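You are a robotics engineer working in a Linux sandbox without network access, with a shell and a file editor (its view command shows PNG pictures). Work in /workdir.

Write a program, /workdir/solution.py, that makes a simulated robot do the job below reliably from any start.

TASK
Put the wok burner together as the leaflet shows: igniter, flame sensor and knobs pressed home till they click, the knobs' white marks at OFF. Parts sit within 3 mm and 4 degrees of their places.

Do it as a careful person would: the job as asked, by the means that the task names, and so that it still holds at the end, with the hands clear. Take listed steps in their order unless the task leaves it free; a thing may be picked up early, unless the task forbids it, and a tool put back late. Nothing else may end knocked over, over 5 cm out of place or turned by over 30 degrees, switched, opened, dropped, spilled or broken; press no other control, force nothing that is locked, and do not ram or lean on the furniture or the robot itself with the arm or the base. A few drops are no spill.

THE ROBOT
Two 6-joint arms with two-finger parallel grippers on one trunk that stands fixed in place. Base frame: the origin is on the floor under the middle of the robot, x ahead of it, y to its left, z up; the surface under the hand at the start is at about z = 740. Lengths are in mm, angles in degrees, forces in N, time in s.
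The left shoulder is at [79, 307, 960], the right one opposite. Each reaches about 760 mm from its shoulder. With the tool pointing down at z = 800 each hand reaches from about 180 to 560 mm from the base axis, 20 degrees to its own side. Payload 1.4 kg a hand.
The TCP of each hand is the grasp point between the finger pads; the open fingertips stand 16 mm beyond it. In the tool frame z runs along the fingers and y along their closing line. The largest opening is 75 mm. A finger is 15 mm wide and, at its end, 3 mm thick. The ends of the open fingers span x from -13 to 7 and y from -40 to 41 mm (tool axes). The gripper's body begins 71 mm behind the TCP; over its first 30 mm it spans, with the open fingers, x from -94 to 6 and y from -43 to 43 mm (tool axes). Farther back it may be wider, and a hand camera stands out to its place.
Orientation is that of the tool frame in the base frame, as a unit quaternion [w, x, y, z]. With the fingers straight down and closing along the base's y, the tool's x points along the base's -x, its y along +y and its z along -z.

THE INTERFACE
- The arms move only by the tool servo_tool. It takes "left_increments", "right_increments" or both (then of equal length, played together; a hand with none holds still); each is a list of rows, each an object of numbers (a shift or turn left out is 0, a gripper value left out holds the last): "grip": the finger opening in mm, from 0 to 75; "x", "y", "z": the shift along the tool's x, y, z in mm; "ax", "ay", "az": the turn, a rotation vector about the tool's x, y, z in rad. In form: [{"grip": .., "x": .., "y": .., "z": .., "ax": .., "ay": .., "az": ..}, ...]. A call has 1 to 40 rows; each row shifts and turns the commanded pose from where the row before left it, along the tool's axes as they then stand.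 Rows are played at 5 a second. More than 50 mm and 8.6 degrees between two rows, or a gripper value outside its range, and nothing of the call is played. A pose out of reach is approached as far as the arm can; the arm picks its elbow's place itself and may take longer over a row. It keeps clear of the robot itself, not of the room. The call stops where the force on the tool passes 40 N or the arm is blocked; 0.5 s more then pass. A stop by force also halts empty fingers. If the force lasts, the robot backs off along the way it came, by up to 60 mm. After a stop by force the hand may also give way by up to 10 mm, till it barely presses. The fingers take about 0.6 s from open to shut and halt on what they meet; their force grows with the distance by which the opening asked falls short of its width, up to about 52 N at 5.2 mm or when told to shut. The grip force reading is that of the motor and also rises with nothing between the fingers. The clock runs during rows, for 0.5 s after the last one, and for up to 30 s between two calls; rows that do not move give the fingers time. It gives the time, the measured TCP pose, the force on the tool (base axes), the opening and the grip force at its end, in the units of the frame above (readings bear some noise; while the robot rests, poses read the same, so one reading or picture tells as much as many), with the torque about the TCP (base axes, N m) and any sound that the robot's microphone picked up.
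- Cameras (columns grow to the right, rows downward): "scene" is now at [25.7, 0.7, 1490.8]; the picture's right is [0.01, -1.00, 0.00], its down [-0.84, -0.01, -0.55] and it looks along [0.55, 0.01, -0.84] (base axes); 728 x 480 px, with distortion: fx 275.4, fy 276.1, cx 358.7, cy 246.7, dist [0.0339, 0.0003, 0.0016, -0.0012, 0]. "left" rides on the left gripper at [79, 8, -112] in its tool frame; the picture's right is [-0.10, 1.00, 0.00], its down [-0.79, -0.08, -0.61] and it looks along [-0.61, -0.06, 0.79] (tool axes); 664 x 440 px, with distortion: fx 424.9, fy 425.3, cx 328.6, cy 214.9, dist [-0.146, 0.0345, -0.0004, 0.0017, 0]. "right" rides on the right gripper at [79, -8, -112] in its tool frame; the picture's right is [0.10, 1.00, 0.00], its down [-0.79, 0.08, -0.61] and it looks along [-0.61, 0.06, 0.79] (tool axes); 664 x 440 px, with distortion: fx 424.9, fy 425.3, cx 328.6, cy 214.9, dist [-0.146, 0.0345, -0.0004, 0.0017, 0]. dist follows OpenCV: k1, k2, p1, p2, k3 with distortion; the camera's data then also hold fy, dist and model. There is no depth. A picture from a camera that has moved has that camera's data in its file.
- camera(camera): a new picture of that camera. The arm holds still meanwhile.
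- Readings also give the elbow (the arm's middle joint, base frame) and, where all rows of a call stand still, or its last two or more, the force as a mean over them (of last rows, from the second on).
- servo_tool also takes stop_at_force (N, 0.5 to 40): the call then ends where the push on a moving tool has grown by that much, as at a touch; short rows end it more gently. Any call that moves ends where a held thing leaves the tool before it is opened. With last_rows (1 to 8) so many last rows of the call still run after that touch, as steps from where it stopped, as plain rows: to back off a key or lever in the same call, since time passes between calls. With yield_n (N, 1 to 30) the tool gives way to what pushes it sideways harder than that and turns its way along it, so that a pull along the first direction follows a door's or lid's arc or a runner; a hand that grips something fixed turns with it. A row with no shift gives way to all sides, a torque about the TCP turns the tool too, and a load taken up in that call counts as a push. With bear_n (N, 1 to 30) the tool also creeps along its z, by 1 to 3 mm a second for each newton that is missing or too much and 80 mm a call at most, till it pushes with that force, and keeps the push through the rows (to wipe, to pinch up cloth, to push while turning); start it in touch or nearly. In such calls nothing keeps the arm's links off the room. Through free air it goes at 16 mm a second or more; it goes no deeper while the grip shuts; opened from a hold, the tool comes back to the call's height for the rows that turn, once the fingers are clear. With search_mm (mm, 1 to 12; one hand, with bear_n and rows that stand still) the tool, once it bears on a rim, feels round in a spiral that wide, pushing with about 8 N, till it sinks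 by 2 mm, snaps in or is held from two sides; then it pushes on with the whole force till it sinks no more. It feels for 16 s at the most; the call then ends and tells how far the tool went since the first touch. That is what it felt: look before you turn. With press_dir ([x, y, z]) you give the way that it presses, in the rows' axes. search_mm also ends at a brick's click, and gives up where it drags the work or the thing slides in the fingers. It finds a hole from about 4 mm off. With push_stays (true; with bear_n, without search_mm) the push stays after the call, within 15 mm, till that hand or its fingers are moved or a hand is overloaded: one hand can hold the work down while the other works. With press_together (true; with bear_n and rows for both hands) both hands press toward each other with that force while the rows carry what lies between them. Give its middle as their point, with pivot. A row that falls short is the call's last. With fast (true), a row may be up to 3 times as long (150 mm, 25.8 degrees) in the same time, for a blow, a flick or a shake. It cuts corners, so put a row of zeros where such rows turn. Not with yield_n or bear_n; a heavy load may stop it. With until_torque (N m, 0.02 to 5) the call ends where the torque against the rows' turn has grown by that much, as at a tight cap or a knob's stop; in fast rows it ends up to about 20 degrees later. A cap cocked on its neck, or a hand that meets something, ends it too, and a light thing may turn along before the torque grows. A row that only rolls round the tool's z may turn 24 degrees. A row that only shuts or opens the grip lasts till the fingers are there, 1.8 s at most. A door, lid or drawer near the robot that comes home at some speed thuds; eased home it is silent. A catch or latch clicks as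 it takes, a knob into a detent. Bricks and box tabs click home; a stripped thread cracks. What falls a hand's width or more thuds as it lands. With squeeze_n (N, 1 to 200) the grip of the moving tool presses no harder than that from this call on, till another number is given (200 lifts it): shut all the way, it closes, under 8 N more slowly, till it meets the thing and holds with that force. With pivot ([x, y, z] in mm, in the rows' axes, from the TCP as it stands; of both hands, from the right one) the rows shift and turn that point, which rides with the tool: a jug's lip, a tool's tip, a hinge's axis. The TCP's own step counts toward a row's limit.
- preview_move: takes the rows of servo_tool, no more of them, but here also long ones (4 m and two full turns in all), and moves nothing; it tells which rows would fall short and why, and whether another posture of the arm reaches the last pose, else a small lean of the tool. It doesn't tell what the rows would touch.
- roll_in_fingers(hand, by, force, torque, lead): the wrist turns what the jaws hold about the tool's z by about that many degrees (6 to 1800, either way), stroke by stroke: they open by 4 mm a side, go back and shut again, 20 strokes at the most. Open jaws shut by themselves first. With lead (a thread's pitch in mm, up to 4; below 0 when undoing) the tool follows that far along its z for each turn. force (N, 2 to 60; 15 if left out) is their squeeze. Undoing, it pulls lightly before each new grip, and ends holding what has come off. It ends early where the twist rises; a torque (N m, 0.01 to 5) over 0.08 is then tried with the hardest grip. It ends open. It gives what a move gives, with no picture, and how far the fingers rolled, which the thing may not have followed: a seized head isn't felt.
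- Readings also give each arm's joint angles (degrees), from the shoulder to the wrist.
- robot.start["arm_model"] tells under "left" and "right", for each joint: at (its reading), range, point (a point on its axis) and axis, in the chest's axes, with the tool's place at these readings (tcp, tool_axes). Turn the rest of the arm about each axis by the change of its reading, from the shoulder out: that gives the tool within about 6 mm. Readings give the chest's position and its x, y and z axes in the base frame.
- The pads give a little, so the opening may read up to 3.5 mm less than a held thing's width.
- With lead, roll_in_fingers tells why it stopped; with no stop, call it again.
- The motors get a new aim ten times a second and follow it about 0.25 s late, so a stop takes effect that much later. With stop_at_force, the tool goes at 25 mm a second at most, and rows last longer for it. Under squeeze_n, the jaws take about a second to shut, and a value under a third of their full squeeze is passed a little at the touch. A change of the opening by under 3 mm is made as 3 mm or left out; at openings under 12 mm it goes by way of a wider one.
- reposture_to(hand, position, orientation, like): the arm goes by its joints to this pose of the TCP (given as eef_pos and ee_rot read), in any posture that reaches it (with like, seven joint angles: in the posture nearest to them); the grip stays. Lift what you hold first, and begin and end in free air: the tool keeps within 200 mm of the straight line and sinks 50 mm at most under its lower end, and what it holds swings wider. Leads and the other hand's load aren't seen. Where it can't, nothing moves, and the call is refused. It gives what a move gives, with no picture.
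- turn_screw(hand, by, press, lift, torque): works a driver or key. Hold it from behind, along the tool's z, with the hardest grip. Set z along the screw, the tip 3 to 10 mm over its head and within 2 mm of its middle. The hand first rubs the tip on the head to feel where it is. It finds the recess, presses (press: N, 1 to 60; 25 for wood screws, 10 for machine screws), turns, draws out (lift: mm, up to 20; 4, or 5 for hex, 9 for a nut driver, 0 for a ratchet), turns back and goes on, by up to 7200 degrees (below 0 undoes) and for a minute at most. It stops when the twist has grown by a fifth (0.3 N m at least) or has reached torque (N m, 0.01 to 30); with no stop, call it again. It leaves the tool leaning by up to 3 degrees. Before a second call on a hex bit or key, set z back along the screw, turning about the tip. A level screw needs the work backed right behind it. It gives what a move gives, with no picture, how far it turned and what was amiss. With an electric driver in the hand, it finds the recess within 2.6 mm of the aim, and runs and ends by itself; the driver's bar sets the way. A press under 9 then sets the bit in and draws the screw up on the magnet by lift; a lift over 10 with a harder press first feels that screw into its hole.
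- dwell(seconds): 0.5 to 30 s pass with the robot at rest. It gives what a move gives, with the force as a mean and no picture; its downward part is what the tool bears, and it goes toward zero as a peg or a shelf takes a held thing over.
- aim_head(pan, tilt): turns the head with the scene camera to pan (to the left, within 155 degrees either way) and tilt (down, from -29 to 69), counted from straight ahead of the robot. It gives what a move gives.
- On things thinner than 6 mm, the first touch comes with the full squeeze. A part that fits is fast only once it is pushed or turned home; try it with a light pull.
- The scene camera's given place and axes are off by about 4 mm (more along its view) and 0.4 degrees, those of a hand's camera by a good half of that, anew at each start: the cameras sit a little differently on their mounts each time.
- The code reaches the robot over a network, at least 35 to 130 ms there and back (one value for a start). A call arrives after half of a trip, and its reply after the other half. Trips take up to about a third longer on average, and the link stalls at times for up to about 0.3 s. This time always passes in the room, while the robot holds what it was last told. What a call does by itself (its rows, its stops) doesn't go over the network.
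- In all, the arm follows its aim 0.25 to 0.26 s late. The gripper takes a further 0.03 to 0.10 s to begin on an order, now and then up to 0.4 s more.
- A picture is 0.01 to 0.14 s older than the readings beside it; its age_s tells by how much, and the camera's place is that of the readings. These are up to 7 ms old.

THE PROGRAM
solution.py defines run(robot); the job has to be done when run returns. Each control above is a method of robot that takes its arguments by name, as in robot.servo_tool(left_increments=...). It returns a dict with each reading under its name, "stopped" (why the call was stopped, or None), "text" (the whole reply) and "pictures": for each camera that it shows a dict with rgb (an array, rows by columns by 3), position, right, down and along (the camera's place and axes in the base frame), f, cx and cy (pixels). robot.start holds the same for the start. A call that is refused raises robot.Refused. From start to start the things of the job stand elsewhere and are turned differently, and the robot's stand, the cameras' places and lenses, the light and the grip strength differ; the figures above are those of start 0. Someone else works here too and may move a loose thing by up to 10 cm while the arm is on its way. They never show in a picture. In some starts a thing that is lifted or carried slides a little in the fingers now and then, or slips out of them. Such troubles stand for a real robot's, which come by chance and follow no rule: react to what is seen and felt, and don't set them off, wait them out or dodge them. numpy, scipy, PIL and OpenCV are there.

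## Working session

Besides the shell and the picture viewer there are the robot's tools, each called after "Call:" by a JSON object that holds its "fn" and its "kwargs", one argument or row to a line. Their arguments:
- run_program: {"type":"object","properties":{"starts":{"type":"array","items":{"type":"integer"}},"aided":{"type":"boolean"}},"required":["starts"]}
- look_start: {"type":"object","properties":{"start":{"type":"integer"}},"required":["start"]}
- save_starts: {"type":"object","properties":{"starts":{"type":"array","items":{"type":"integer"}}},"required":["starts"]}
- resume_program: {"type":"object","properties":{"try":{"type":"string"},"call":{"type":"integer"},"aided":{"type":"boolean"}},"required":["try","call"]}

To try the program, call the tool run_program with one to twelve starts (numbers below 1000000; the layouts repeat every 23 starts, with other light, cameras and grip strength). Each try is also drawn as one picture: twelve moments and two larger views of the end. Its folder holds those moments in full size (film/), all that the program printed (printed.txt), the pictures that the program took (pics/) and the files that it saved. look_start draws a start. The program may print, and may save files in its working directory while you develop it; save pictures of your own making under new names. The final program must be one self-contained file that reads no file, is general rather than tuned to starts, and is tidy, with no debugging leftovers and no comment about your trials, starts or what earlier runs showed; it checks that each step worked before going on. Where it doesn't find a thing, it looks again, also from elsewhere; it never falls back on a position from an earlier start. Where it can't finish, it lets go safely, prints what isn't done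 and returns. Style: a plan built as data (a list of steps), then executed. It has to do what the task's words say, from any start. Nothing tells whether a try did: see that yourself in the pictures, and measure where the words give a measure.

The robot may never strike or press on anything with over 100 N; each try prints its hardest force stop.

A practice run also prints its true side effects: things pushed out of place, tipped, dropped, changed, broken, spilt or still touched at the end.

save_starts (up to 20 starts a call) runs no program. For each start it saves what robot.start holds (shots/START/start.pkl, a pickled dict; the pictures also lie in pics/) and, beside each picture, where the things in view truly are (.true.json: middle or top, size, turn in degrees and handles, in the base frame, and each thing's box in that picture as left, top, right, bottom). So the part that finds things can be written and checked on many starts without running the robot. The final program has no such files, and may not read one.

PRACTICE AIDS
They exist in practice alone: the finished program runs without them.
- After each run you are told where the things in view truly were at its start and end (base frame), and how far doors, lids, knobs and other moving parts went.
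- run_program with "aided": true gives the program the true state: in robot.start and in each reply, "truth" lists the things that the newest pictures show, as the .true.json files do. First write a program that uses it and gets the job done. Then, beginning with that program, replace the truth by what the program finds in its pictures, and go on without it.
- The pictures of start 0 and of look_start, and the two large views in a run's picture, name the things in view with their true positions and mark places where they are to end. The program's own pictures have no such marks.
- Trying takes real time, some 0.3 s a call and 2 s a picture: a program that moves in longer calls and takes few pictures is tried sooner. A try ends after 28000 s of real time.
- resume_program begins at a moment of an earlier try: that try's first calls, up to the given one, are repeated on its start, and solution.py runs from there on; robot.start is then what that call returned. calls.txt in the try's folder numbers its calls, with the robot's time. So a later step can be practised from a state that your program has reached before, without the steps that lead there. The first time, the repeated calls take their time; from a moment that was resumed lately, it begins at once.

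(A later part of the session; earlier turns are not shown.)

```bash
cd /workdir && cat src/h_fallen.py src/h_scene.py
```

```text
# ---------------------------------------------------------------- making out a part that has fallen

# A picture with the camera's pose, and the other shapes in the camera's frame.
View = namedtuple("View", "picture camera others")
# A pose with a rating from 0 to 1; of two that rate alike, the one that explains more edges has more merit.
Finding = namedtuple("Finding", "rating frame merit", defaults=(0.0, None, 0.0))


class Relief:
    """The heights of the table and the things on it, in cells of 2 mm: drawn a little narrow, and without overhangs."""

    def __init__(self, things):
        heights = np.full((1000, 600), TABLE, np.float32)
        solids = [apply(thing.frame(), solid.edges()[:, :3]) for thing in things for solid in thing.shape.solids
                  if solid is not SUPPORT_ARM]
        for points in sorted(solids, key=lambda points: points[:, 2].max()):
            cv2.fillConvexPoly(heights, cv2.convexHull(self.cells(points)), points[:, 2].max())
        self.heights = cv2.erode(heights, np.ones((5, 5), np.uint8))

    @staticmethod
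    def cells(points):
        return ((points[..., :2] + (0, 1000)) / 2).clip(0, (599, 999)).astype(np.int32)

    def drop(self, points):
        """How far a set of points, or each of several sets, sinks till it rests."""
        column, line = np.moveaxis(self.cells(points), -1, 0)
        return (points[..., 2] - self.heights[line, column]).min(-1)


def grid(centre, radius, step):
    return np.mgrid[-radius:radius:step, -radius:radius:step, 0:1].reshape(3, -1).T + (*centre[:2], 0)


def tiles(places, size):
    """The places, in groups that lie close together."""
    labels = (places[:, :2] - places[:, :2].min(0, initial=1e6)) // size @ [100, 1]
    return [places[labels == label] for label in np.unique(labels)]


def attitudes(kind, step):
    """The ways in which a part may lie, `step` degrees apart. A plain tube is the same either way up."""
    tilts = range(0, 91 if len(kind.shape.solids) == 1 else 181, step)
    angles = [(turn, tilt, spin) for tilt in tilts for turn in (ANY_TURN if tilt % 180 or not kind.is_round else [0])
              for spin in (range(0, 360, step) if tilt % 180 and not kind.is_round else [0])]
    return Rotation.from_euler("ZYZ", angles, degrees=True).as_matrix()


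def best_nudge(views, shape, frame, twists, depth):
    """The nudge of the frame at which the shape suits the colours of all views best."""
    ratings = np.mean([picture.rate(shape, inv(camera) @ frame, twists @ turned(camera), depth)
                       for picture, camera, _ in views], axis=0)
    return Finding(ratings.max(), nudged(frame, twists[ratings.argmax()]))


def resting_poses(views, kind, relief, centre, radius, turn_step):
    """For each attitude, the place around the centre at which the part would rest and suit the views best."""
    shape, step, rated = kind.shape, np.clip(kind.shape.reach / 8, 3, 6), []
    for spots, axes in itertools.product(tiles(grid(centre, radius, step), 120), attitudes(kind, turn_step)):
        places = spots - axes @ shape.middle
        places[:, 2] -= relief.drop(places[:, None] + shape.points[::2] @ axes.T)
        middle = places.mean(0)
        rated.append(best_nudge(views, shape, pose(middle, axes), np.c_[places - middle, 0 * places], 0.7 * step))
    return rated


def polished(views, shape, frame):
    """The best of ever smaller random nudges."""
    draws, best = np.random.default_rng(0).normal(size=(4, 400, 6)) * sigmas(4, 10), Finding(frame=frame)
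    for scale, twists in zip((1, 0.7, 0.5, 0.3), draws):
        twists = carried(scale * twists.T, -best.frame[:3, :3] @ shape.middle).T
        best = best_nudge(views, shape, best.frame, np.vstack([np.zeros(6), twists]), 1 + 3 * scale)
    return best


def distinct(findings, shape, way, count, least=0.3):
    """The poses of so many of the best findings, each at least that far from the better ones."""
    kept, marks = [], [shape.middle, (0, 0, 0), (0, 0, shape.top)]
    for rating, frame, _ in sorted(findings, key=lambda finding: -finding.rating):
        if rating > least and len(kept) < count and all(
                np.linalg.norm(apply(frame, marks) - apply(other, marks), axis=1).max() > way for other in kept):
            kept.append(frame)
    return kept


def settle(views, shape, relief, guess):
    """Fits the shape's edges to all views from a guess. It counts against a pose that it does not rest on anything."""
    belief = Belief()
    trial, eye, ratings, evidence = Thing(belief, shape), Thing(belief, None), [], 1.0
    for _ in range(2):
        trial.put(belief, guess, np.zeros(6))
        trial.loosen(sigmas(3, 8), shape.middle)
        for picture, camera, others in views:
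            eye.put(belief, camera, sigmas(0.7, 0.1))
            trial.learn(eye, trial.fit(picture, eye, others))
        guess = trial.frame()
    for picture, camera, others in views:
        eye.put(belief, camera, sigmas(0.7, 0.1))
        fit = trial.fit(picture, eye, others)
        ratings += [fit.score, picture.rate(shape, fit.frame, np.zeros((1, 6)), 2)[0]]
        evidence += fit.evidence
    rating = np.mean(ratings) - 0.04 * np.clip(abs(relief.drop(apply(guess, shape.points))) - 1.5, 0, 5)
    return Finding(rating, guess, rating + 0.3 * math.log(evidence))


def make_out(views, kind, relief, spot):
    """How the part lies near the spot."""
    shape = kind.shape
    guesses = distinct(resting_poses(views, kind, relief, spot, 0.75 * shape.reach + 8, 30), shape, 10, 60)
    guesses = distinct([polished(views, shape, guess) for guess in guesses], shape, 6, 10)
    if kind is KNOB:
        guesses += [guess @ pose(yaw=180) for guess in guesses[:3]]
    return max((settle(views, shape, relief, guess) for guess in guesses), key=lambda found: found.merit, default=Finding())


# ---------------------------------------------------------------- seeing

GLIMPSED, SEEN, SURE, CERTAIN = 0.25, 0.5, 0.75, 0.88
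# Where to look, from a tray's middle, and how far the hand is turned.
FIRST_VIEWS = [(-70, 0, 0), (80, 70, -20), (80, -70, 20)]
LATER_VIEWS = [(220, 70, -15), (220, -70, 15), (-110, 0, 0), (0, 170, 0), (0, -170, 0), (300, 0, 0)]
AROUND = [(0, 0, 0), (0, 80, -25), (0, -80, 25), (100, 0, 0), (-100, 0, 0)]
# The turn and the least lean of the hand for a close look at a fallen part.
CLOSE_VIEWS, CLOSE = [(-40, 0), (0, 25), (40, 0)], 290
SLIDING, SLIDES = sigmas((2, 0.3, 3), (0.7, 6, 0.7)), (0, 7, 14, 21)
LYING_FLAT = sigmas((30, 30, 0.3), (0.2, 0.2, 15))


def views_from(place, offsets, distance=370):
    return [(place[:2] + (x, y), distance, turn) for x, y, turn in offsets]


class Scene:
    """The things that have been found, kept up to date from the hands' cameras."""

    def __init__(self, robot):
        self.robot, self.belief = robot, Belief()
        self.mover = Mover(robot, self.belief)
        self.things, self.trays, self.base = [], [], Thing(self.belief, BASE)
        self.parts = [Thing(self.belief, seat.kind.stored or seat.kind.shape, seat.kind) for seat in SEATS]

    def floor(self, places):
        """The height of the table or tray at these places."""
        heights = np.full(len(places), TABLE)
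        for tray in self.trays:
            inside = (np.abs(apply(inv(tray.frame()), places)[:, :2]) < TRAY_HALF).all(1)
            heights[inside] = TABLE + TRAY_FLOOR
        return heights

    def table_edge(self):
        return min([tray.frame()[0, 3] - TRAY_TO_EDGE for tray in self.trays], default=0)

    def site_frame(self, site):
        return pose(site.on.frame()[:3, 3], self.base.frame()[:3, :3]) @ site.local

    def surroundings(self, arm, but=None):
        to_camera = inv(arm.camera.frame())
        return ([(hand_shadow(round(arm.opening)), inv(arm.camera.local()))]
                + [(shape, to_camera @ other.frame()) for other in self.mover.arms if other is not arm
                   for shape in (HAND, hand_shadow(round(other.opening)))]
                + [(thing.shape, to_camera @ thing.frame()) for thing in self.things if thing is not but])

    def forget(self, thing):
        self.things = [other for other in self.things if other is not thing]

    def track(self, picture, arm, thing, others, least=SEEN):
        fit = thing.fit(picture, arm.camera, others)
        thing.score = fit.score if fit.count >= 10 else None
        if fit.count >= 10 and fit.score > least:
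            thing.learn(arm.camera, fit)

    def track_load(self, picture, arm, may_slide):
        """A held part counts as fast in the fingers unless the picture is clearly against that."""
        part, others = arm.load, self.surroundings(arm, arm.load)
        about = inv(part.local())[:3, 3]
        part.loosen(sigmas((0.15, 0.1, 0.15), 0.4), about)
        fit, covariance = part.fit(picture, arm.camera, others), self.belief.covariance.copy()
        if may_slide:
            anchor, down, slides = part.anchor, -arm.frame()[2, :3] * (1, 0, 1), []
            part.loosen(SLIDING, about)
            for way in SLIDES:
                part.anchor = shifted(anchor, way * down)
                slides.append((part.fit(picture, arm.camera, others), part.anchor))
            slid, part.anchor = max(slides, key=lambda slide: slide[0].evidence)
            if slid.evidence > 1.2 * fit.evidence + 5:
                fit = slid
            else:
                part.anchor, self.belief.covariance = anchor, covariance
        part.score = fit.score
        part.learn(arm.camera, fit)

    def look(self, arm, gripping=False, shaded=None, may_slide=False):
        """Takes a picture and updates all that it shows; `shaded` is a thing in the shadow of the fingers."""
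        picture = Picture(self.robot.camera(camera=arm.side)["pictures"][arm.side])
        picture.mask(hand_shadow(round(arm.opening)).solids, inv(arm.camera.local()))
        if arm.load:
            self.track_load(picture, arm, may_slide)
        elif not gripping:
            arm.fingers.shape = finger_borders(arm.opening)
            self.track(picture, arm, arm.fingers, [], SURE)
        to_camera, in_view = inv(arm.camera.frame()), []
        for thing in self.things:
            if thing is not arm.load:
                thing.score = None
                points = apply(to_camera @ thing.frame(), thing.shape.points)
                points = points[picture.contains(points)]
                if len(points) > 10:
                    in_view.append(((1 / points[:, 2]).sum(), thing))
        for _, thing in sorted(in_view, key=lambda pair: -pair[0]):
            if thing.parent is self.belief:
                thing.loosen(sigmas((0.15, 0.15, 0), (0, 0, 3 / thing.shape.reach)))
            self.track(picture, arm, thing, self.surroundings(arm, thing), GLIMPSED if thing is shaded else SEEN)
        return picture

    def look_at(self, place, distance, turn=0, least_lean=0):
        """Looks at a place from about that far with the nearer hand, as steeply as it can; gives the picture and arm."""
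        middle = np.mean([tray.frame()[1, 3] for tray in self.trays]) if len(self.trays) == 2 else 0
        arm = self.mover.arms[int(place[1] < middle)]
        self.mover.make_way_for(arm)
        if arm.opening > 2:
            self.mover.grip(arm, 0)
        is_close = distance <= CLOSE
        place = np.array([*place, TABLE][:3])
        sight = arm.camera.local()[:3, :3] @ unit(np.array([0, -0.28 if is_close else -0.1, 1]))
        for share, lean in itertools.product((1, 0.5, 0), range(least_lean, 40 if is_close else 60, 5)):
            tool = tool_pose((0, 0, 0), arm.outward(place) + share * turn, lean)
            way = tool[:3, :3] @ sight
            tool[:3, 3] = place - apply(tool, arm.camera.local()[:3, 3]) - distance * way
            tool[:3, 3] += max(TRAVEL_HEIGHT - tool[2, 3], 0) * (way / way[2] if is_close else UP)
            if arm.chain.inverse(tool) is not None:
                break
        with contextlib.suppress(Failed):
            self.mover.travel(arm, tool)
        return self.look(arm), arm

    def guesses(self, picture, arm, shape, centre, radius, turns):
        """Upright poses around the centre at which the picture's colours suit the shape, best first."""
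        to_camera, step = inv(arm.camera.frame()), np.clip(shape.reach / 13, 2.5, 8)
        places, rated = grid(centre, radius, step), []
        places[:, 2] = TABLE if shape.reach > 100 else self.floor(places)
        places = places[(places[:, 0] > self.table_edge()) & picture.contains(apply(to_camera, places + shape.middle[2] * UP))]
        for spots in tiles(places, 50 * step):
            twists = np.c_[(spots - spots.mean(0)) @ to_camera[:3, :3].T, 0 * spots]
            for turn in turns:
                ratings = picture.rate(shape, to_camera @ pose(spots.mean(0), yaw=turn), twists, 0.9 * step)
                rated += [(ratings[k], spots[k], turn) for k in np.argsort(-ratings)[:25] if ratings[k] > 0.35]
        kept = []
        for _, spot, turn in sorted(rated, key=lambda entry: -entry[0]):
            if all(np.linalg.norm(spot - other) > 3 * step or abs(wrap(turn - its)) > 30 for other, its in kept):
                kept.append((spot, turn))
                yield pose(spot, yaw=turn)

    def is_taken(self, shape, frame):
        """Whether the shape would stand inside a known thing."""
        return any(clearance(shape, frame, thing.shape, thing.frame()) < -2.5 or (
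            shape is thing.shape and np.linalg.norm(gap(frame, thing.frame())[:3]) < 0.6 * shape.reach)
            for thing in self.things if (thing.shape is TRAY) == (shape is TRAY) and not (shape is BASE and thing.was_taken))

    def weigh(self, picture, arm, thing, guess):
        """Fits a thing from a guess in the camera's frame; gives how convincing that is, and the fit."""
        shape, place = thing.shape, arm.camera.frame() @ guess
        level = pose((*place[:2, 3], TABLE if shape.reach > 100 else self.floor(place[None, :3, 3])[0]), yaw=yaw_of(place))
        thing.put(self.belief, level, LYING_FLAT * [1, 1, 1, 1, 1, not thing.is_round])
        fit = picture.fit(shape, *thing.expected(arm.camera), self.surroundings(arm), guess, 12 if shape is TRAY else 5)
        if fit.count < 0.55 * shape.contour(fit.frame).is_outline.sum():
            return 0.0, fit
        return (fit.score + picture.rate(shape, fit.frame, np.zeros((1, 6)), 1.5 + shape.reach / 100)[0]) / 2, fit

    def search(self, picture, arm, things, centre, radius):
        """Seeks things in the picture, around the centre; those that are there join the known things, best first."""
        options, to_camera = [], inv(arm.camera.frame())
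        for shape, thing in {thing.shape: thing for thing in things}.items():
            turns = [0] if thing.is_round else range(0, 180 if shape is TRAY else 360, 6 if shape.reach > 100 else 12)
            guesses = (guess for guess in self.guesses(picture, arm, shape, centre, radius, turns)
                       if not self.is_taken(shape, guess))
            guesses = list(itertools.islice(guesses, 2 + 4 * sum(other.shape is shape for other in things)))
            if thing.kind is KNOB:
                guesses += [guess @ pose(yaw=180) for guess in guesses]
            options += [(*self.weigh(picture, arm, thing, to_camera @ guess), shape) for guess in guesses]
        for rating, fit, shape in sorted(options, key=lambda option: -option[0]):
            thing = next((thing for thing in things if thing.shape is shape and thing not in self.things), None)
            if thing and rating > SEEN and not self.is_taken(shape, arm.camera.frame() @ fit.frame):
                thing.score, fit = self.weigh(picture, arm, thing, fit.frame)
                is_astray = thing.kind not in (None, KNOB) and not thing.was_seen and thing.anchor[2, 3] == TABLE
                if thing.score > SURE + 0.1 * is_astray:
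                    thing.was_seen = True
                    thing.learn(arm.camera, fit)
                    self.things.append(thing)

    def seek(self, wanted, place, distance, turn=0):
        """Searches a place for those of the things that are not known; a doubtful part gets a closer look."""
        missing = [thing for thing in wanted if thing not in self.things]
        self.search(*self.look_at(place, distance, turn), missing, place, 0.5 * distance)
        for part in [thing for thing in missing if thing in self.things and thing.kind and thing.score < CERTAIN]:
            if distance > CLOSE:
                self.forget(part)
                self.seek(wanted, part.frame()[:2, 3], CLOSE)

    def find_large(self, thing, near):
        for shift in ((0, 0), (0, 110), (0, -110), (90, 0), (-90, 0)):
            self.seek([thing], np.add(near, shift), 480)
            if thing in self.things:
                return
        raise Failed("the base or a tray is nowhere to be seen")

    def find_base(self):
        if self.base not in self.things:
            self.find_large(self.base, self.base.frame()[:2, 3])

    def survey(self):
        """Finds the trays, the base, and the parts that are in plain view."""
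        for arm in self.mover.arms[len(self.trays):]:
            tray = Thing(self.belief, TRAY)
            self.find_large(tray, arm.chain.points[0][:2] + (420, 40))
            self.trays.append(tray)
        self.find_large(self.base, np.mean([tray.frame()[:2, 3] for tray in self.trays], axis=0) + (140, -1))
        for tray in self.trays[::-1]:
            for view in views_from(tray.frame()[:2, 3], FIRST_VIEWS):
                self.seek(self.parts, *view)

    def view_for(self, part, *viewpoint):
        """A view in which the known things that might pass for the part are masked."""
        picture, arm = self.look_at(*viewpoint)
        camera, looks = arm.camera.frame(), (BLACK, part.shape.solids[0].look)
        for thing in self.things:
            picture.mask([solid for solid in thing.shape.solids if solid.look in looks], inv(camera) @ thing.frame())
        return View(picture, camera, self.surroundings(arm))

    def findings(self, part, views):
        """Looks closely at whatever in these views may be the fallen part."""
        relief, spots, shape = Relief(self.things), [], part.shape
        for place, distance, turn in views:
            view = [self.view_for(part, place, distance, turn)]
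            guesses = distinct(resting_poses(view, part.kind, relief, place, distance / 2, 90), shape, shape.reach, 12)
            for guess in distinct([polished(view, shape, guess) for guess in guesses], shape, 2 * shape.reach, 3, 0.6):
                spot = apply(guess, shape.middle)
                if all(np.linalg.norm(spot - other) > 0.6 * shape.reach for other in spots):
                    spots.append(spot)
                    yield make_out([self.view_for(part, spot, CLOSE, *view) for view in CLOSE_VIEWS], part.kind, relief, spot)

    def recover(self, part, views):
        """Seeks a part that has fallen: it may lie any way up, and on top of other things."""
        best = Finding(SEEN)
        for finding in self.findings(part, views):
            best = max(best, finding, key=lambda found: found.rating)
            if best.rating > SURE:
                break
        if best.frame is not None:
            part.put(self.belief, best.frame, np.zeros(6))
            part.loosen(sigmas(1.5, 2.5), part.shape.middle)
            self.things.append(part)

    def find(self, parts):
        """Gives those of the parts whose place is known; looks where they last were, and all around, for at least one."""
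        views = [view for part in parts if part.was_seen for view in views_from(part.frame()[:2, 3], AROUND, 330)]
        for offsets in (LATER_VIEWS[:3], FIRST_VIEWS + LATER_VIEWS[3:]):
            views += [view for tray in self.trays[::-1] for view in views_from(tray.frame()[:2, 3], offsets)]
        views += views_from(self.base.frame()[:2, 3], LATER_VIEWS[:3] + FIRST_VIEWS)
        if parts[0].was_taken and parts[0] not in self.things:
            self.recover(parts[0], sorted(views, key=lambda view: np.linalg.norm(view[0] - parts[0].frame()[:2, 3])))
        for view in views:
            if not any(part in self.things or part.was_taken for part in parts):
                self.seek(self.parts, *view)
        known = [part for part in parts if part in self.things]
        if not known:
            raise Failed(f"the {parts[0].kind.name} is nowhere to be seen")
        return known
```

```bash
cd /workdir && cat src/i_planner.py src/k_job.py
```

```text
# ---------------------------------------------------------------- choosing arms and grips

# A site for a part: the thing that it lies on, its pose from there in the base's axes, and how deep the part sinks in.
Site = namedtuple("Site", "on local entry")
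# A hop carries a part to a site: `hold` is the tool's pose on the part, `spin` the part's turn on the site. A `relay`
# is the hop of the other hand that picks the part up and holds it out.
Hop = namedtuple("Hop", "cost arm grip hold site spin is_last relay", defaults=(None, np.eye(4), False, None))
HOP_COST, GRIP_PLAY, BACK_OFF, KEEP_OFF = 5.0, 16, 60, 150
MEETING_PLACES = [(350, 0, 0), (430, 0, 0)]


def backed(tool, way):
    return tool @ pose((0, 0, -way))


def strain(arm, tool):
    """Straight wrists and bent elbows work best."""
    joints = arm.chain.inverse(tool)
    if joints is None:
        return math.inf
    swivel, _, elbow, _, yaw, roll = np.degrees(joints)
    excess = [(60 - elbow) / 12, (swivel - 50) / 8, (abs(yaw - 90) - 55) / 10, abs(roll) / 70]
    return np.square(np.maximum(excess, 0)).sum()


def awkwardness(arm, tool):
    """So does a steep hand."""
    lean, bank = np.degrees([math.atan2(-tool[2, 0], -tool[2, 2]), math.asin(np.clip(tool[2, 1], -1, 1))])
    return strain(arm, tool) + ((lean - 10) / 25) ** 2 + (bank / 20) ** 2


def hands_clash(offer, grip, hold):
    """Whether two hands get in each other's way while one comes to the part and the other leaves it."""
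    def states(width, tool):
        return [(finger_bulk(width), tool)] + [(finger_bulk(width + GRIP_PLAY), backed(tool, way)) for way in (0, 20, BACK_OFF)]

    giver, taker = states(offer.grip.width, offer.hold), states(grip.width, hold)
    return any(clearance(*one, *other) < 1.5 or clearance(HAND, one[1], HAND, other[1]) < 15
               or clearance(HAND, one[1], *other) < 8 or clearance(*one, HAND, other[1]) < 8
               for one, other in [(giver[0], state) for state in taker] + [(state, taker[0]) for state in giver[1:]])


class Planner:
    """Finds the easiest way for a part to its seat, by way of stops where it is taken anew."""

    def __init__(self, scene, part):
        self.scene, self.part = scene, part
        self.obstacles = [(thing.shape, thing.frame()) for thing in scene.things if thing is not part]
        self.spins = [pose(yaw=turn) for turn in (ANY_TURN if part.is_round else [0])]

    def room(self, shape, frame, more=()):
        above_table = apply(frame, shape.points)[:, 2].min() - TABLE
        return min([above_table] + [clearance(shape, frame, *obstacle) for obstacle in [*self.obstacles, *more]])

    def crowding(self, arm, grip, tool, part_frame):
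        """The cost of working near other things or where the hand had trouble; infinite if it can't come and go."""
        ways = [arm.nearest(backed(tool, way)) for way in (0, 20, BACK_OFF + 5)]
        ends = [arm.chain.inverse(arm.reading_for(shifted(tool, rise * UP))) for rise in (0, self.part.kind.entry + 6)]
        if any(way is None for way in ways + ends):
            return math.inf
        part, fingers = [(self.part.shape, part_frame)], finger_bulk(grip.width + GRIP_PLAY)
        hand_room, finger_room = (min(self.room(shape, way, part) for way in ways) for shape in (HAND, fingers))
        if hand_room < 1 or finger_room < 0.3:
            return math.inf
        mishaps = sum(6 * math.exp(-np.square(gap(tool, other) / sigmas(60, 15)).sum()) for other in arm.mishaps)
        return (max(20 - hand_room, 0) / 9) ** 2 + max(2 - finger_room, 0) ** 2 + mishaps

    def hazard(self, stop):
        """The cost of standing the part down there: it should be held steady, and well away from the table's edge."""
        frame = self.scene.site_frame(stop)
        if not stop.entry and self.room(self.part.kind.shape, shifted(frame, 3 * UP)) < 2:
            return math.inf
        return (not stop.entry) + max(120 - (frame[0, 3] - self.scene.table_edge()), 0) / 30

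    def offers(self):
        """A few different ways to pick up a fallen part as it lies."""
        frame, shape, offers = self.part.frame(), self.part.shape, []
        holds = [(pinch, depth, spin @ hold) for pinch in self.part.kind.pinches for depth in (3, 8)
                 for hold in pinch_poses(pinch, depth) for spin in self.spins if (frame @ spin @ hold)[2, 2] < -0.5]
        options = [Hop(awkwardness(arm, frame @ hold) + 3 / depth, arm, pinch, hold)
                   for arm in self.scene.mover.arms for pinch, depth, hold in holds]
        for hop in sorted((hop for hop in options if hop.cost < math.inf), key=lambda hop: hop.cost):
            is_new = all(hop.arm is not other.arm or hop.grip is not other.grip
                         or np.linalg.norm(gap(hop.hold, other.hold)[3:]) > 0.5 for other in offers)
            if is_new and len(offers) < 12 and clearance(finger_bulk(hop.grip.width + 8), hop.hold, shape, np.eye(4)) > 0:
                cost = hop.cost + self.crowding(hop.arm, hop.grip, frame @ hop.hold, frame)
                offers += [hop._replace(cost=cost)] * bool(cost < math.inf)
        return offers

    def meetings(self, offer, arm, hold):
        """The offer with each of the sites in the air at which both hands can hold the part, each from its own side."""
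        across = unit(offer.hold[:3, 2] - hold[:3, 2]) * np.sign(arm.chain.points[0, 1])
        ahead = unit(np.cross(across, offer.hold[:3, 0]))
        axes = np.array([ahead, across, np.cross(ahead, across)])
        points = np.vstack([self.part.shape.points, apply(hold, HAND.points), apply(offer.hold, HAND.points)])
        for place, sweep in itertools.product(MEETING_PLACES, range(0, 360, 30)):
            frame = pose(place, rot([0, math.radians(sweep), 0]) @ axes)
            frame[2, 3] = TRAVEL_HEIGHT - apply(frame, points)[:, 2].min()
            cost = strain(offer.arm, frame @ offer.hold)
            if cost < math.inf:
                cost += (strain(arm, frame @ hold) + strain(arm, backed(frame @ hold, KEEP_OFF))) / 2
                site = Site(self.scene.base, inv(self.scene.base.frame()) @ frame, 0)
                yield offer._replace(cost=offer.cost + cost + (frame[2, 3] - TRAVEL_HEIGHT) / 50, site=site)

    def relay(self, offers, arm, grip, hold):
        """The easiest way for the other hand to bring the part to this hold; None if there is none."""
        facing = [offer for offer in offers if offer.arm is not arm and offer.hold[:3, 2] @ hold[:3, 2] < 0.3]
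        meetings = [hop for offer in facing if not hands_clash(offer, grip, hold)
                    for hop in self.meetings(offer, arm, hold) if hop.cost < math.inf]
        return min(meetings, key=lambda hop: hop.cost, default=None)

    def tug(self):
        """How fingertips can pull a far knob nearer by its bar, which turns into line as they close: arm, hold, way."""
        frame, options = self.part.frame(), []
        for arm, tip, turn, lean, roll in itertools.product(
                self.scene.mover.arms, BAR_TIPS, range(-20, 25, 5), range(30, 62, 2), range(-30, 45, 15)):
            spot = apply(frame, tip.spot)
            tool = tool_pose(spot, arm.outward(spot) + turn, lean) @ pose(yaw=roll) @ pose(-pad_spot(3))
            askew = math.degrees(math.acos(min(abs(tool[:3, 1] @ frame[:3, tip.axis]), 1)))
            if askew < 50 and arm.chain.inverse(arm.reading_for(tool)) is not None:
                room = self.room(HAND, tool)
                options += [((askew / 15) ** 2 + (max(15 - room, 0) / 4) ** 2, arm, tip, tool)] * bool(room > 1)
        if not options:
            raise Failed("no hand can get at it")
        _, arm, tip, tool = min(options, key=lambda option: option[0])
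        return Hop(0, arm, tip._replace(width=tip.width + 10), inv(frame) @ tool)

    def first_hop(self, stops, seat, by_relay=False):
        """The first hop of the best route, with the cost of the whole route; None if there is no route."""
        stops = [stop for stop in stops if self.hazard(stop) < math.inf]
        kind, spins, sites = self.part.kind, self.spins, [None, *stops, seat]
        frames = [self.part.frame()] + [self.scene.site_frame(site) for site in sites[1:]]
        holds = [(arm, grip, lean, grip_pose(grip, turn, lean)) for arm in self.scene.mover.arms
                 for grip in kind.grips for turn in grip.turns for lean in range(-15, 60, 5)]
        costs = np.array([[[awkwardness(arm, frame @ spin @ hold) for spin in spins]
                           for arm, _, _, hold in holds] for frame in frames])
        costs[1:-1] += np.array([self.hazard(site) for site in stops]).reshape(-1, 1, 1)
        if kind.clicks:  # it takes a straight push, and a grip that tells the knob's turn exactly
            costs[-1] += np.array([(lean / 14) ** 2 + 15 * (grip is BAR_ENDS) for _, grip, lean, _ in holds])[:, None]
        checked, relays = set(), {}
        if by_relay:
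            offers, costs[0] = self.offers(), math.inf
            for (k, (arm, grip, lean, hold)), spin in itertools.product(enumerate(holds), range(0, len(spins), 2)):
                if lean % 15 == 0 and (relay := self.relay(offers, arm, grip, spins[spin] @ hold)):
                    relays[k, spin], costs[0, k, spin] = relay, relay.cost + HOP_COST
                    checked.add((0, k, spin))
        while True:
            best = costs.min(2)
            hops = best[:, None] + best[None] + HOP_COST
            if by_relay and kind is KNOB:  # its mark has to be seen first
                hops[0, [site is seat for site in sites]] = math.inf
            totals, previous = shortest_path(hops.min(2), indices=0, return_predecessors=True)
            if math.isinf(totals[-1]):
                return None
            node, choices = len(sites) - 1, []
            while node:
                k = hops[previous[node], node].argmin()
                choices += [(end, k, costs[end, k].argmin()) for end in (node, previous[node])]
                node = previous[node]
            if checked.issuperset(choices):
                break
            for node, k, spin in set(choices) - checked:
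                arm, grip, _, hold = holds[k]
                costs[node, k, spin] += self.crowding(arm, grip, frames[node] @ spins[spin] @ hold, frames[node])
            checked.update(choices)
        (node, k, put), (_, _, taken) = choices[-2:]
        arm, grip, _, hold = holds[k]
        return Hop(totals[-1], arm, grip, spins[taken] @ hold, sites[node], spins[put] @ inv(spins[taken]),
                   node == len(sites) - 1, relays.get((k, taken)))


# ---------------------------------------------------------------- the job

# A step is tried so many times; one that tidies up is done even when an earlier one has failed.
Step = namedtuple("Step", "name action arguments tries tidies", defaults=((), 3, False))


class Job:
    def __init__(self, robot):
        self.scene = Scene(robot)
        self.mover, self.hands = self.scene.mover, Hands(self.scene)
        self.free_seats, self.fitted, self.base_home = list(SEATS), [], None

    def survey(self):
        self.scene.survey()
        self.base_home = self.scene.base.frame()

    def move_base(self, goal):
        scene = self.scene
        scene.find_base()
        for _ in range(3):
            off = gap(scene.base.frame(), goal)
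            if math.hypot(*off[:2]) < 15 and abs(off[5]) < 0.1:
                return
            self.clear_hands()
            self.hands.slide_base(goal)
        raise Failed("the base does not come along")

    def draw_base_near(self):
        """The burner is out of reach where it stands, so the base is drawn in between the trays."""
        x, y = np.mean([tray.frame()[:2, 3] for tray in self.scene.trays], axis=0)
        self.move_base(pose((x - 60, y, TABLE), yaw=90 * round(yaw_of(self.base_home) / 90)))

    def put_base_back(self):
        if self.base_home is not None:
            self.move_base(self.base_home)

    def site_of(self, seat):
        on = next((part for part, _ in self.fitted if part.kind is seat.on), self.scene.base)
        return Site(on, seat.local, seat.kind.entry)

    def is_seated(self, part, site):
        off = self.hands.misplacement(part, site)
        is_down = off[2, 3] < 2.5 and math.hypot(*off[:2, 3]) < 4 and tilt_of(off) < 3.5
        is_home = part.has_clicked if part.kind.clicks else is_down and part in self.scene.things
        return is_home and (part.kind is not KNOB or abs(yaw_of(off)) < 3.5)

    def choose(self, seat, parts):
        """The part that is easiest to bring to the seat, and its first hop if it has one."""
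        kind, site = seat.kind, self.site_of(seat)
        stops = [self.site_of(other) for other in self.free_seats if other.kind is kind is SUPPORT and other is not seat]
        stops += [Site(self.scene.base, pose(spot, yaw=turn), 0) for spot in BARE_SPOTS for turn in range(0, 360, 30)
                  if not kind.is_round]
        stops += [site] * kind.clicks
        options = [(part, Planner(self.scene, part).first_hop(stops, site, by_relay)) for part in self.scene.find(parts)
                   for by_relay in {False, tilt_of(part.frame()) > 10}]
        return min(options, key=lambda option: option[1].cost if option[1] else math.inf)

    def fit(self, kind):
        """Brings a part of this kind to the farthest of its free seats; one that has been taken up goes first."""
        self.draw_base_near()
        seat = max((seat for seat in self.free_seats if seat.kind is kind),
                   key=lambda seat: self.scene.site_frame(self.site_of(seat))[:2, 3] @ [2, 1])
        parts = [part for part in self.scene.parts if part.kind is kind and all(part is not done for done, _ in self.fitted)]
        for _ in range(5):
            part, hop = self.choose(seat, [part for part in parts if part.was_taken] or parts)
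            if not hop:
                self.hands.draw_nearer(part)
                continue
            self.hands.carry(part, hop)
            site = self.site_of(seat)
            if self.is_seated(part, site):
                part.put(self.scene.base, inv(self.scene.base.frame()) @ self.scene.site_frame(site),
                         sigmas((0.7, 0.7, 0.2), (0.2, 0.2, 2 * (not part.is_round))))
                self.fitted.append((part, seat))
                self.free_seats = [other for other in self.free_seats if other is not seat]
                return
        raise Failed("it does not come to sit in its place")

    def clear_hands(self):
        for arm in self.mover.arms:
            self.mover.park(arm)


def build_plan(job):
    return [Step("find the base and the parts", job.survey),
            Step("draw the base near", job.draw_base_near),
            *(Step(f"fit the {seat.kind.name}", job.fit, (seat.kind,), tries=6) for seat in SEATS),
            Step("put the base back", job.put_base_back, tidies=True),
            Step("clear the hands", job.clear_hands, tidies=True)]


def execute(job, step):
    for _ in range(step.tries):
        try:
            step.action(*step.arguments)
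            return True
        except Failed as trouble:
            print(f"Trying to {step.name}: {trouble}.")
            with contextlib.suppress(Failed):
                job.clear_hands()
    return False


def run(robot):
    job, not_done = Job(robot), []
    for step in build_plan(job):
        if (not_done and not step.tidies) or not execute(job, step):
            not_done.append(step.name)
    print("Not done: " + ", ".join(not_done) if not_done else "The burner is put together.")
```

```bash
cd /workdir && cat src/j_hands.py
```

```text
# ---------------------------------------------------------------- handling

SLIDING_FORCES, RUBBING_FORCE, PRESS_FORCES = (9.0, 24.0), 3.5, (8, 14, 20, 26, 32)
DIP, TUG = math.radians(4), 65


class Hands:
    """Takes, puts and presses things."""

    def __init__(self, scene):
        self.scene, self.mover = scene, scene.mover

    def reach_round(self, arm, thing, hold, grip):
        """Brings the open fingers to where they hold the thing, looking on the way."""
        def tool_at(way):
            tool = backed(thing.frame() @ hold, way)
            return tool if arm.nearest(tool) is None else arm.nearest(tool)

        self.mover.grip(arm, grip.width + GRIP_PLAY)
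        self.mover.travel(arm, tool_at(BACK_OFF))
        for way, tolerance, least in ((20, 2.0, SEEN), (0, 0.8, GLIMPSED)):
            self.scene.look(arm, shaded=None if way else thing)
            if (thing.score or 0) < least and not isinstance(thing.parent, Arm):
                self.scene.forget(thing)
                raise Failed("it is not where it was")
            self.mover.steer(arm, tool_at(way), tolerance)

    def pinch(self, arm, grip):
        self.mover.grip(arm, 0)
        if not grip.width - 4.5 < arm.opening < grip.width + 2:
            raise Failed("the fingers did not close on it squarely")

    def take(self, part, hop):
        """Grips the part; gives the hop that would put it back."""
        arm, scene = hop.arm, self.scene
        self.mover.make_way_for(arm)
        self.reach_round(arm, part, hop.hold, hop.grip)
        part.was_taken = True
        self.pinch(arm, hop.grip)
        if part.shape is part.kind.stored:
            holder = Thing(scene.belief, Shape(part.shape.solids[-1:]))
            holder.put(part, np.eye(4), np.zeros(6))
            holder.attach(scene.belief)
            scene.things.append(holder)
            part.shape = part.kind.shape
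        part.loosen(sigmas((0.7, 0.7, 0.2), (0.7, 0.7, 2 * (not part.is_round))))
        scene.look(arm, gripping=True)
        carrier = min([scene.base, *scene.trays], key=lambda thing: np.linalg.norm(gap(thing.frame(), part.frame())[:3]))
        origin = Site(carrier, self.misplacement(part, Site(carrier, np.eye(4), 0)), part.kind.entry)
        part.attach(arm)
        arm.load = part
        return hop._replace(site=origin, spin=np.eye(4), is_last=False)

    def hand_over(self, part, hop):
        """The hand that has picked the part up holds it out, the other takes it, and the empty one withdraws."""
        leaving, taker = hop, hop.arm
        self.bring(part, hop.relay, 0)
        try:
            self.mover.travel(taker, backed(part.frame() @ hop.hold, KEEP_OFF))
            self.reach_round(taker, part, hop.hold, hop.grip)
            self.pinch(taker, hop.grip)
            part.attach(taker)
            part.loosen(sigmas(1.5, 2), part.shape.middle)
            leaving, hop.relay.arm.load, taker.load = hop.relay, None, part
        finally:
            self.release(leaving.arm, leaving.grip, KEEP_OFF)
            self.mover.park(leaving.arm)

    def misplacement(self, part, site):
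        """The part's pose from the site."""
        return inv(self.scene.site_frame(site)) @ part.frame()

    def check_load(self, arm, may_slide=False):
        if arm.opening < 3:
            raise Failed("it has slipped out of the fingers")
        self.scene.look(arm, may_slide=may_slide)

    def tool_over(self, part, hop, height):
        return shifted(self.scene.site_frame(hop.site) @ hop.spin, height * UP) @ inv(part.local())

    def bring(self, part, hop, height):
        """Lifts the held part, carries it to that height over the site, and sees how it lies in the fingers."""
        self.mover.glide(hop.arm, shifted(hop.arm.aim, (part.kind.entry + 10) * UP), 5)
        self.mover.travel(hop.arm, self.tool_over(part, hop, height))
        self.check_load(hop.arm, may_slide=True)
        part.has_clicked = False

    def hover(self, part, hop):
        """Brings the held part to just above where it enters the site."""
        self.bring(part, hop, hop.site.entry + 45)
        if self.scene.base.score is not None and self.scene.base.score < GLIMPSED:
            self.scene.forget(self.scene.base)
            self.scene.find_base()
            self.bring(part, hop, hop.site.entry + 45)
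        self.mover.steer(hop.arm, self.tool_over(part, hop, hop.site.entry + 9), 1.5)
        self.check_load(hop.arm)
        self.mover.steer(hop.arm, self.tool_over(part, hop, hop.site.entry + 3), 0.7)

    def corners(self, part, hop):
        """The corners of a square foot, each with the hop that dips it into the slot first; the easiest first."""
        planner = Planner(self.scene, part)

        def effort(dipped):
            tool = self.tool_over(part, dipped, hop.site.entry)
            return awkwardness(hop.arm, hop.arm.reading_for(tool)) - min(planner.room(HAND, tool), 20) / 5

        corners = [np.array([x, y, 0]) for x in (-1, 1) for y in (-1, 1)]
        dips = [hop._replace(spin=pose(1.5 * UP - corner * (4, 2.5, 0), rot(DIP * np.cross(UP, corner)))) for corner in corners]
        return sorted(zip(corners, dips), key=lambda pair: effort(pair[1]))

    def is_down(self, part, site):
        """Whether the part is deep and straight enough in the site to be let go or pressed."""
        off = self.misplacement(part, site)
        is_askew = part.kind is KNOB and site.entry and abs(yaw_of(off)) > 2.5
        return off[2, 3] < np.clip(site.entry - 2, 2.5, 5.5) and math.hypot(*off[:2, 3]) < 4 and not is_askew

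    def sink(self, part, hop, corner):
        """Lowers the held part into the site. On the rim it is rubbed towards the dipped corner, or else the middle."""
        arm, axes = hop.arm, self.scene.site_frame(hop.site)[:3, :3]
        rim = shifted(arm.aim, (hop.site.entry - 2 - self.misplacement(part, hop.site)[2, 3]) * UP)
        bottom = nudged(arm.aim, gap(arm.frame(), self.tool_over(part, hop, -2)))
        if corner is None:
            self.mover.glide(arm, bottom, 3)
            self.check_load(arm)
            if self.is_down(part, hop.site):
                return
            ways = [unit(self.misplacement(part, hop.site)[:3, 3] * (-1, -1, 0))]
        else:
            ways = [corner * (0, 1, 0), corner * (1, 0.3, 0)]
        for way in [0 * UP] + ways:
            self.mover.glide(arm, arm.leaning(rim, RUBBING_FORCE * axes @ way - UP), 4)
        self.mover.glide(arm, bottom if corner is None else arm.leaning(bottom, axes @ corner), 4)
        if not self.is_down(part, hop.site):
            self.mover.play({arm: [arm.leaning(bottom, 1.5 * heading(turn) - 3 * UP) for turn in range(0, 400, 40)] + [bottom]})
        self.check_load(arm)

    def press(self, part, hop):
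        """Presses harder and harder till the part clicks."""
        arm = hop.arm
        tool = arm.reading_for(self.tool_over(part, hop, -1))
        for force in PRESS_FORCES:
            if not part.has_clicked:
                self.mover.glide(arm, arm.leaning(tool, -force * UP), 8)
        self.mover.relax(arm)

    def put(self, part, hop):
        """Carries the held part to the site and sets it in."""
        if not self.is_down(part, hop.site):
            entries = self.corners(part, hop)[:2] if part.kind is SUPPORT and hop.site.entry else [(None, hop)] * 2
            for corner, approach in 2 * entries:
                self.hover(part, approach)
                self.sink(part, hop, corner)
                if self.is_down(part, hop.site):
                    break
            else:
                raise Failed("it does not go in")
        if part.kind.clicks and hop.is_last:
            self.press(part, hop)

    def lower(self, arm):
        """Lowers a part that hangs in the air till it or the hand rests on something."""
        part = arm.load
        points = np.vstack([apply(part.frame(), part.shape.points), apply(arm.frame(), HAND.points)])
        height = Relief([thing for thing in self.scene.things if thing is not part]).drop(points)
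        if height > 5:
            self.mover.glide(arm, shifted(arm.aim, -height * UP), 10)

    def release(self, arm, grip, way=BACK_OFF):
        """Lets go of what the hand holds, backs away from it, and sees whether it has stayed."""
        part = arm.load
        if part and arm.opening >= 3:
            with contextlib.suppress(Failed):
                self.lower(arm)
        with contextlib.suppress(Failed):
            self.mover.relax(arm)
        arm.load = None
        if part:
            part.attach(self.scene.base)
            part.loosen(sigmas(1.0, (1.5, 1.5, 1.5 * (not part.is_round))))
            if arm.opening < 3:
                self.scene.forget(part)
                return
        self.mover.grip(arm, grip.width + GRIP_PLAY)
        self.mover.glide(arm, backed(arm.reading, 20), 6)
        self.mover.glide(arm, backed(arm.aim, way - 20), 15)
        self.scene.look(arm)
        if part and part.score is not None and part.score < GLIMPSED and not part.has_clicked:
            self.scene.forget(part)

    def draw_nearer(self, part):
        """Pulls a knob that is too far off to be taken towards the arm."""
        try:
            if part.kind is not KNOB:
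                raise Failed("no hand can take it")
            hop = Planner(self.scene, part).tug()
            arm, part.was_taken = hop.arm, True
            self.mover.make_way_for(arm)
            try:
                self.reach_round(arm, part, hop.hold, hop.grip)
                self.mover.grip(arm, 0)
                outward = heading(arm.outward(part.frame()[:3, 3]))
                self.mover.glide(arm, nudged(arm.aim, np.r_[3 * UP - TUG * outward, 0.2 * np.cross(UP, outward)]), 4)
                part.put(self.scene.belief, shifted(part.frame(), -TUG * outward), np.zeros(6))
            finally:
                self.mover.grip(arm, hop.grip.width + GRIP_PLAY)
                self.mover.glide(arm, shifted(arm.reading, 30 * UP), 8)
        finally:
            self.scene.forget(part)

    def drag_base(self, goal):
        """Slides the base in both hands, which lift a little and match their force to its friction."""
        base, arms = self.scene.base, self.mover.arms
        start = base.frame()
        holds, way = [inv(start) @ arm.frame() for arm in arms], gap(start, goal)[:3]
        length, forces = np.linalg.norm(way), [SLIDING_FORCES[0] * unit(way) for _ in arms]

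        def felt():
            hands, held = np.array([arm.frame()[:3, 3] for arm in arms]), np.array([hold[:3, 3] for hold in holds])
            turn = rot(UP * angle_about(UP, held[1] - held[0], hands[1] - hands[0]))
            return pose((*(hands.mean(0) - turn @ held.mean(0))[:2], TABLE), turn)

        try:
            for _ in range(8 + int(length / 15)):
                done = gap(start, felt())[:3] @ unit(way)
                if done > length + 2:
                    break
                tools = [between(start, goal)(min(done + 22, length + 7) / length) @ hold for hold in holds]
                aims = [arm.leaning(arm.reading_for(tool), force + 0.3 * np.linalg.norm(force) * UP)
                        for arm, tool, force in zip(arms, tools, forces)]
                self.mover.play({arm: [between(arm.aim, aim)(k / 8) for k in range(1, 9)] for arm, aim in zip(arms, aims)})
                forces = [force + 0.12 * gap(arm.frame(), tool)[:3] * [1, 1, 0] for arm, tool, force in zip(arms, tools, forces)]
                forces = [unit(force) * min(np.linalg.norm(force), SLIDING_FORCES[1]) for force in forces]
        finally:
            self.mover.play({arm: [between(arm.aim, arm.reading)(k / 10) for k in range(1, 11)] for arm in arms})
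            base.put(self.scene.belief, felt(), sigmas((5, 5, 0.3), (0.2, 0.2, 2)))
        for arm in arms:
            self.scene.look(arm, gripping=True)

    def slide_base(self, goal):
        """Takes the base by its two near slots, one in each hand, and slides it to the goal."""
        base, used = self.scene.base, []
        slots = sorted(sorted(SLOTS, key=lambda slot: (goal @ slot)[0, 3])[:2], key=lambda slot: -(goal @ slot)[1, 3])
        try:
            for arm, slot in zip(self.mover.arms, slots):
                used.append(arm)
                self.reach_round(arm, base, slot @ grip_pose(SLOT_GRIP, 180, 45), SLOT_GRIP)
                self.pinch(arm, SLOT_GRIP)
            for _ in range(2):
                if np.linalg.norm(gap(base.frame(), goal)[:3]) > 10:
                    self.drag_base(goal)
        finally:
            for arm in used:
                self.mover.grip(arm, SLOT_GRIP.width + GRIP_PLAY)
            for arm in used:
                self.release(arm, SLOT_GRIP)

    def carry(self, part, hop):
        """Makes one hop. A part that can't go there is put back."""
        first, back = hop.relay or hop, None
        try:
            back = self.take(part, first)
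            if hop.relay:
                self.hand_over(part, hop)
            self.put(part, hop)
        except Failed:
            arm = hop.arm if hop.arm.load else first.arm
            arm.mishaps.append(arm.frame())
            if back and back.arm.load and arm.opening >= 3 and not part.has_clicked:
                self.put(part, back)
            raise
        finally:
            holder = hop if hop.arm.load else first
            self.release(holder.arm, holder.grip)
        if hop.relay and part.kind is KNOB:
            self.scene.forget(part)
```

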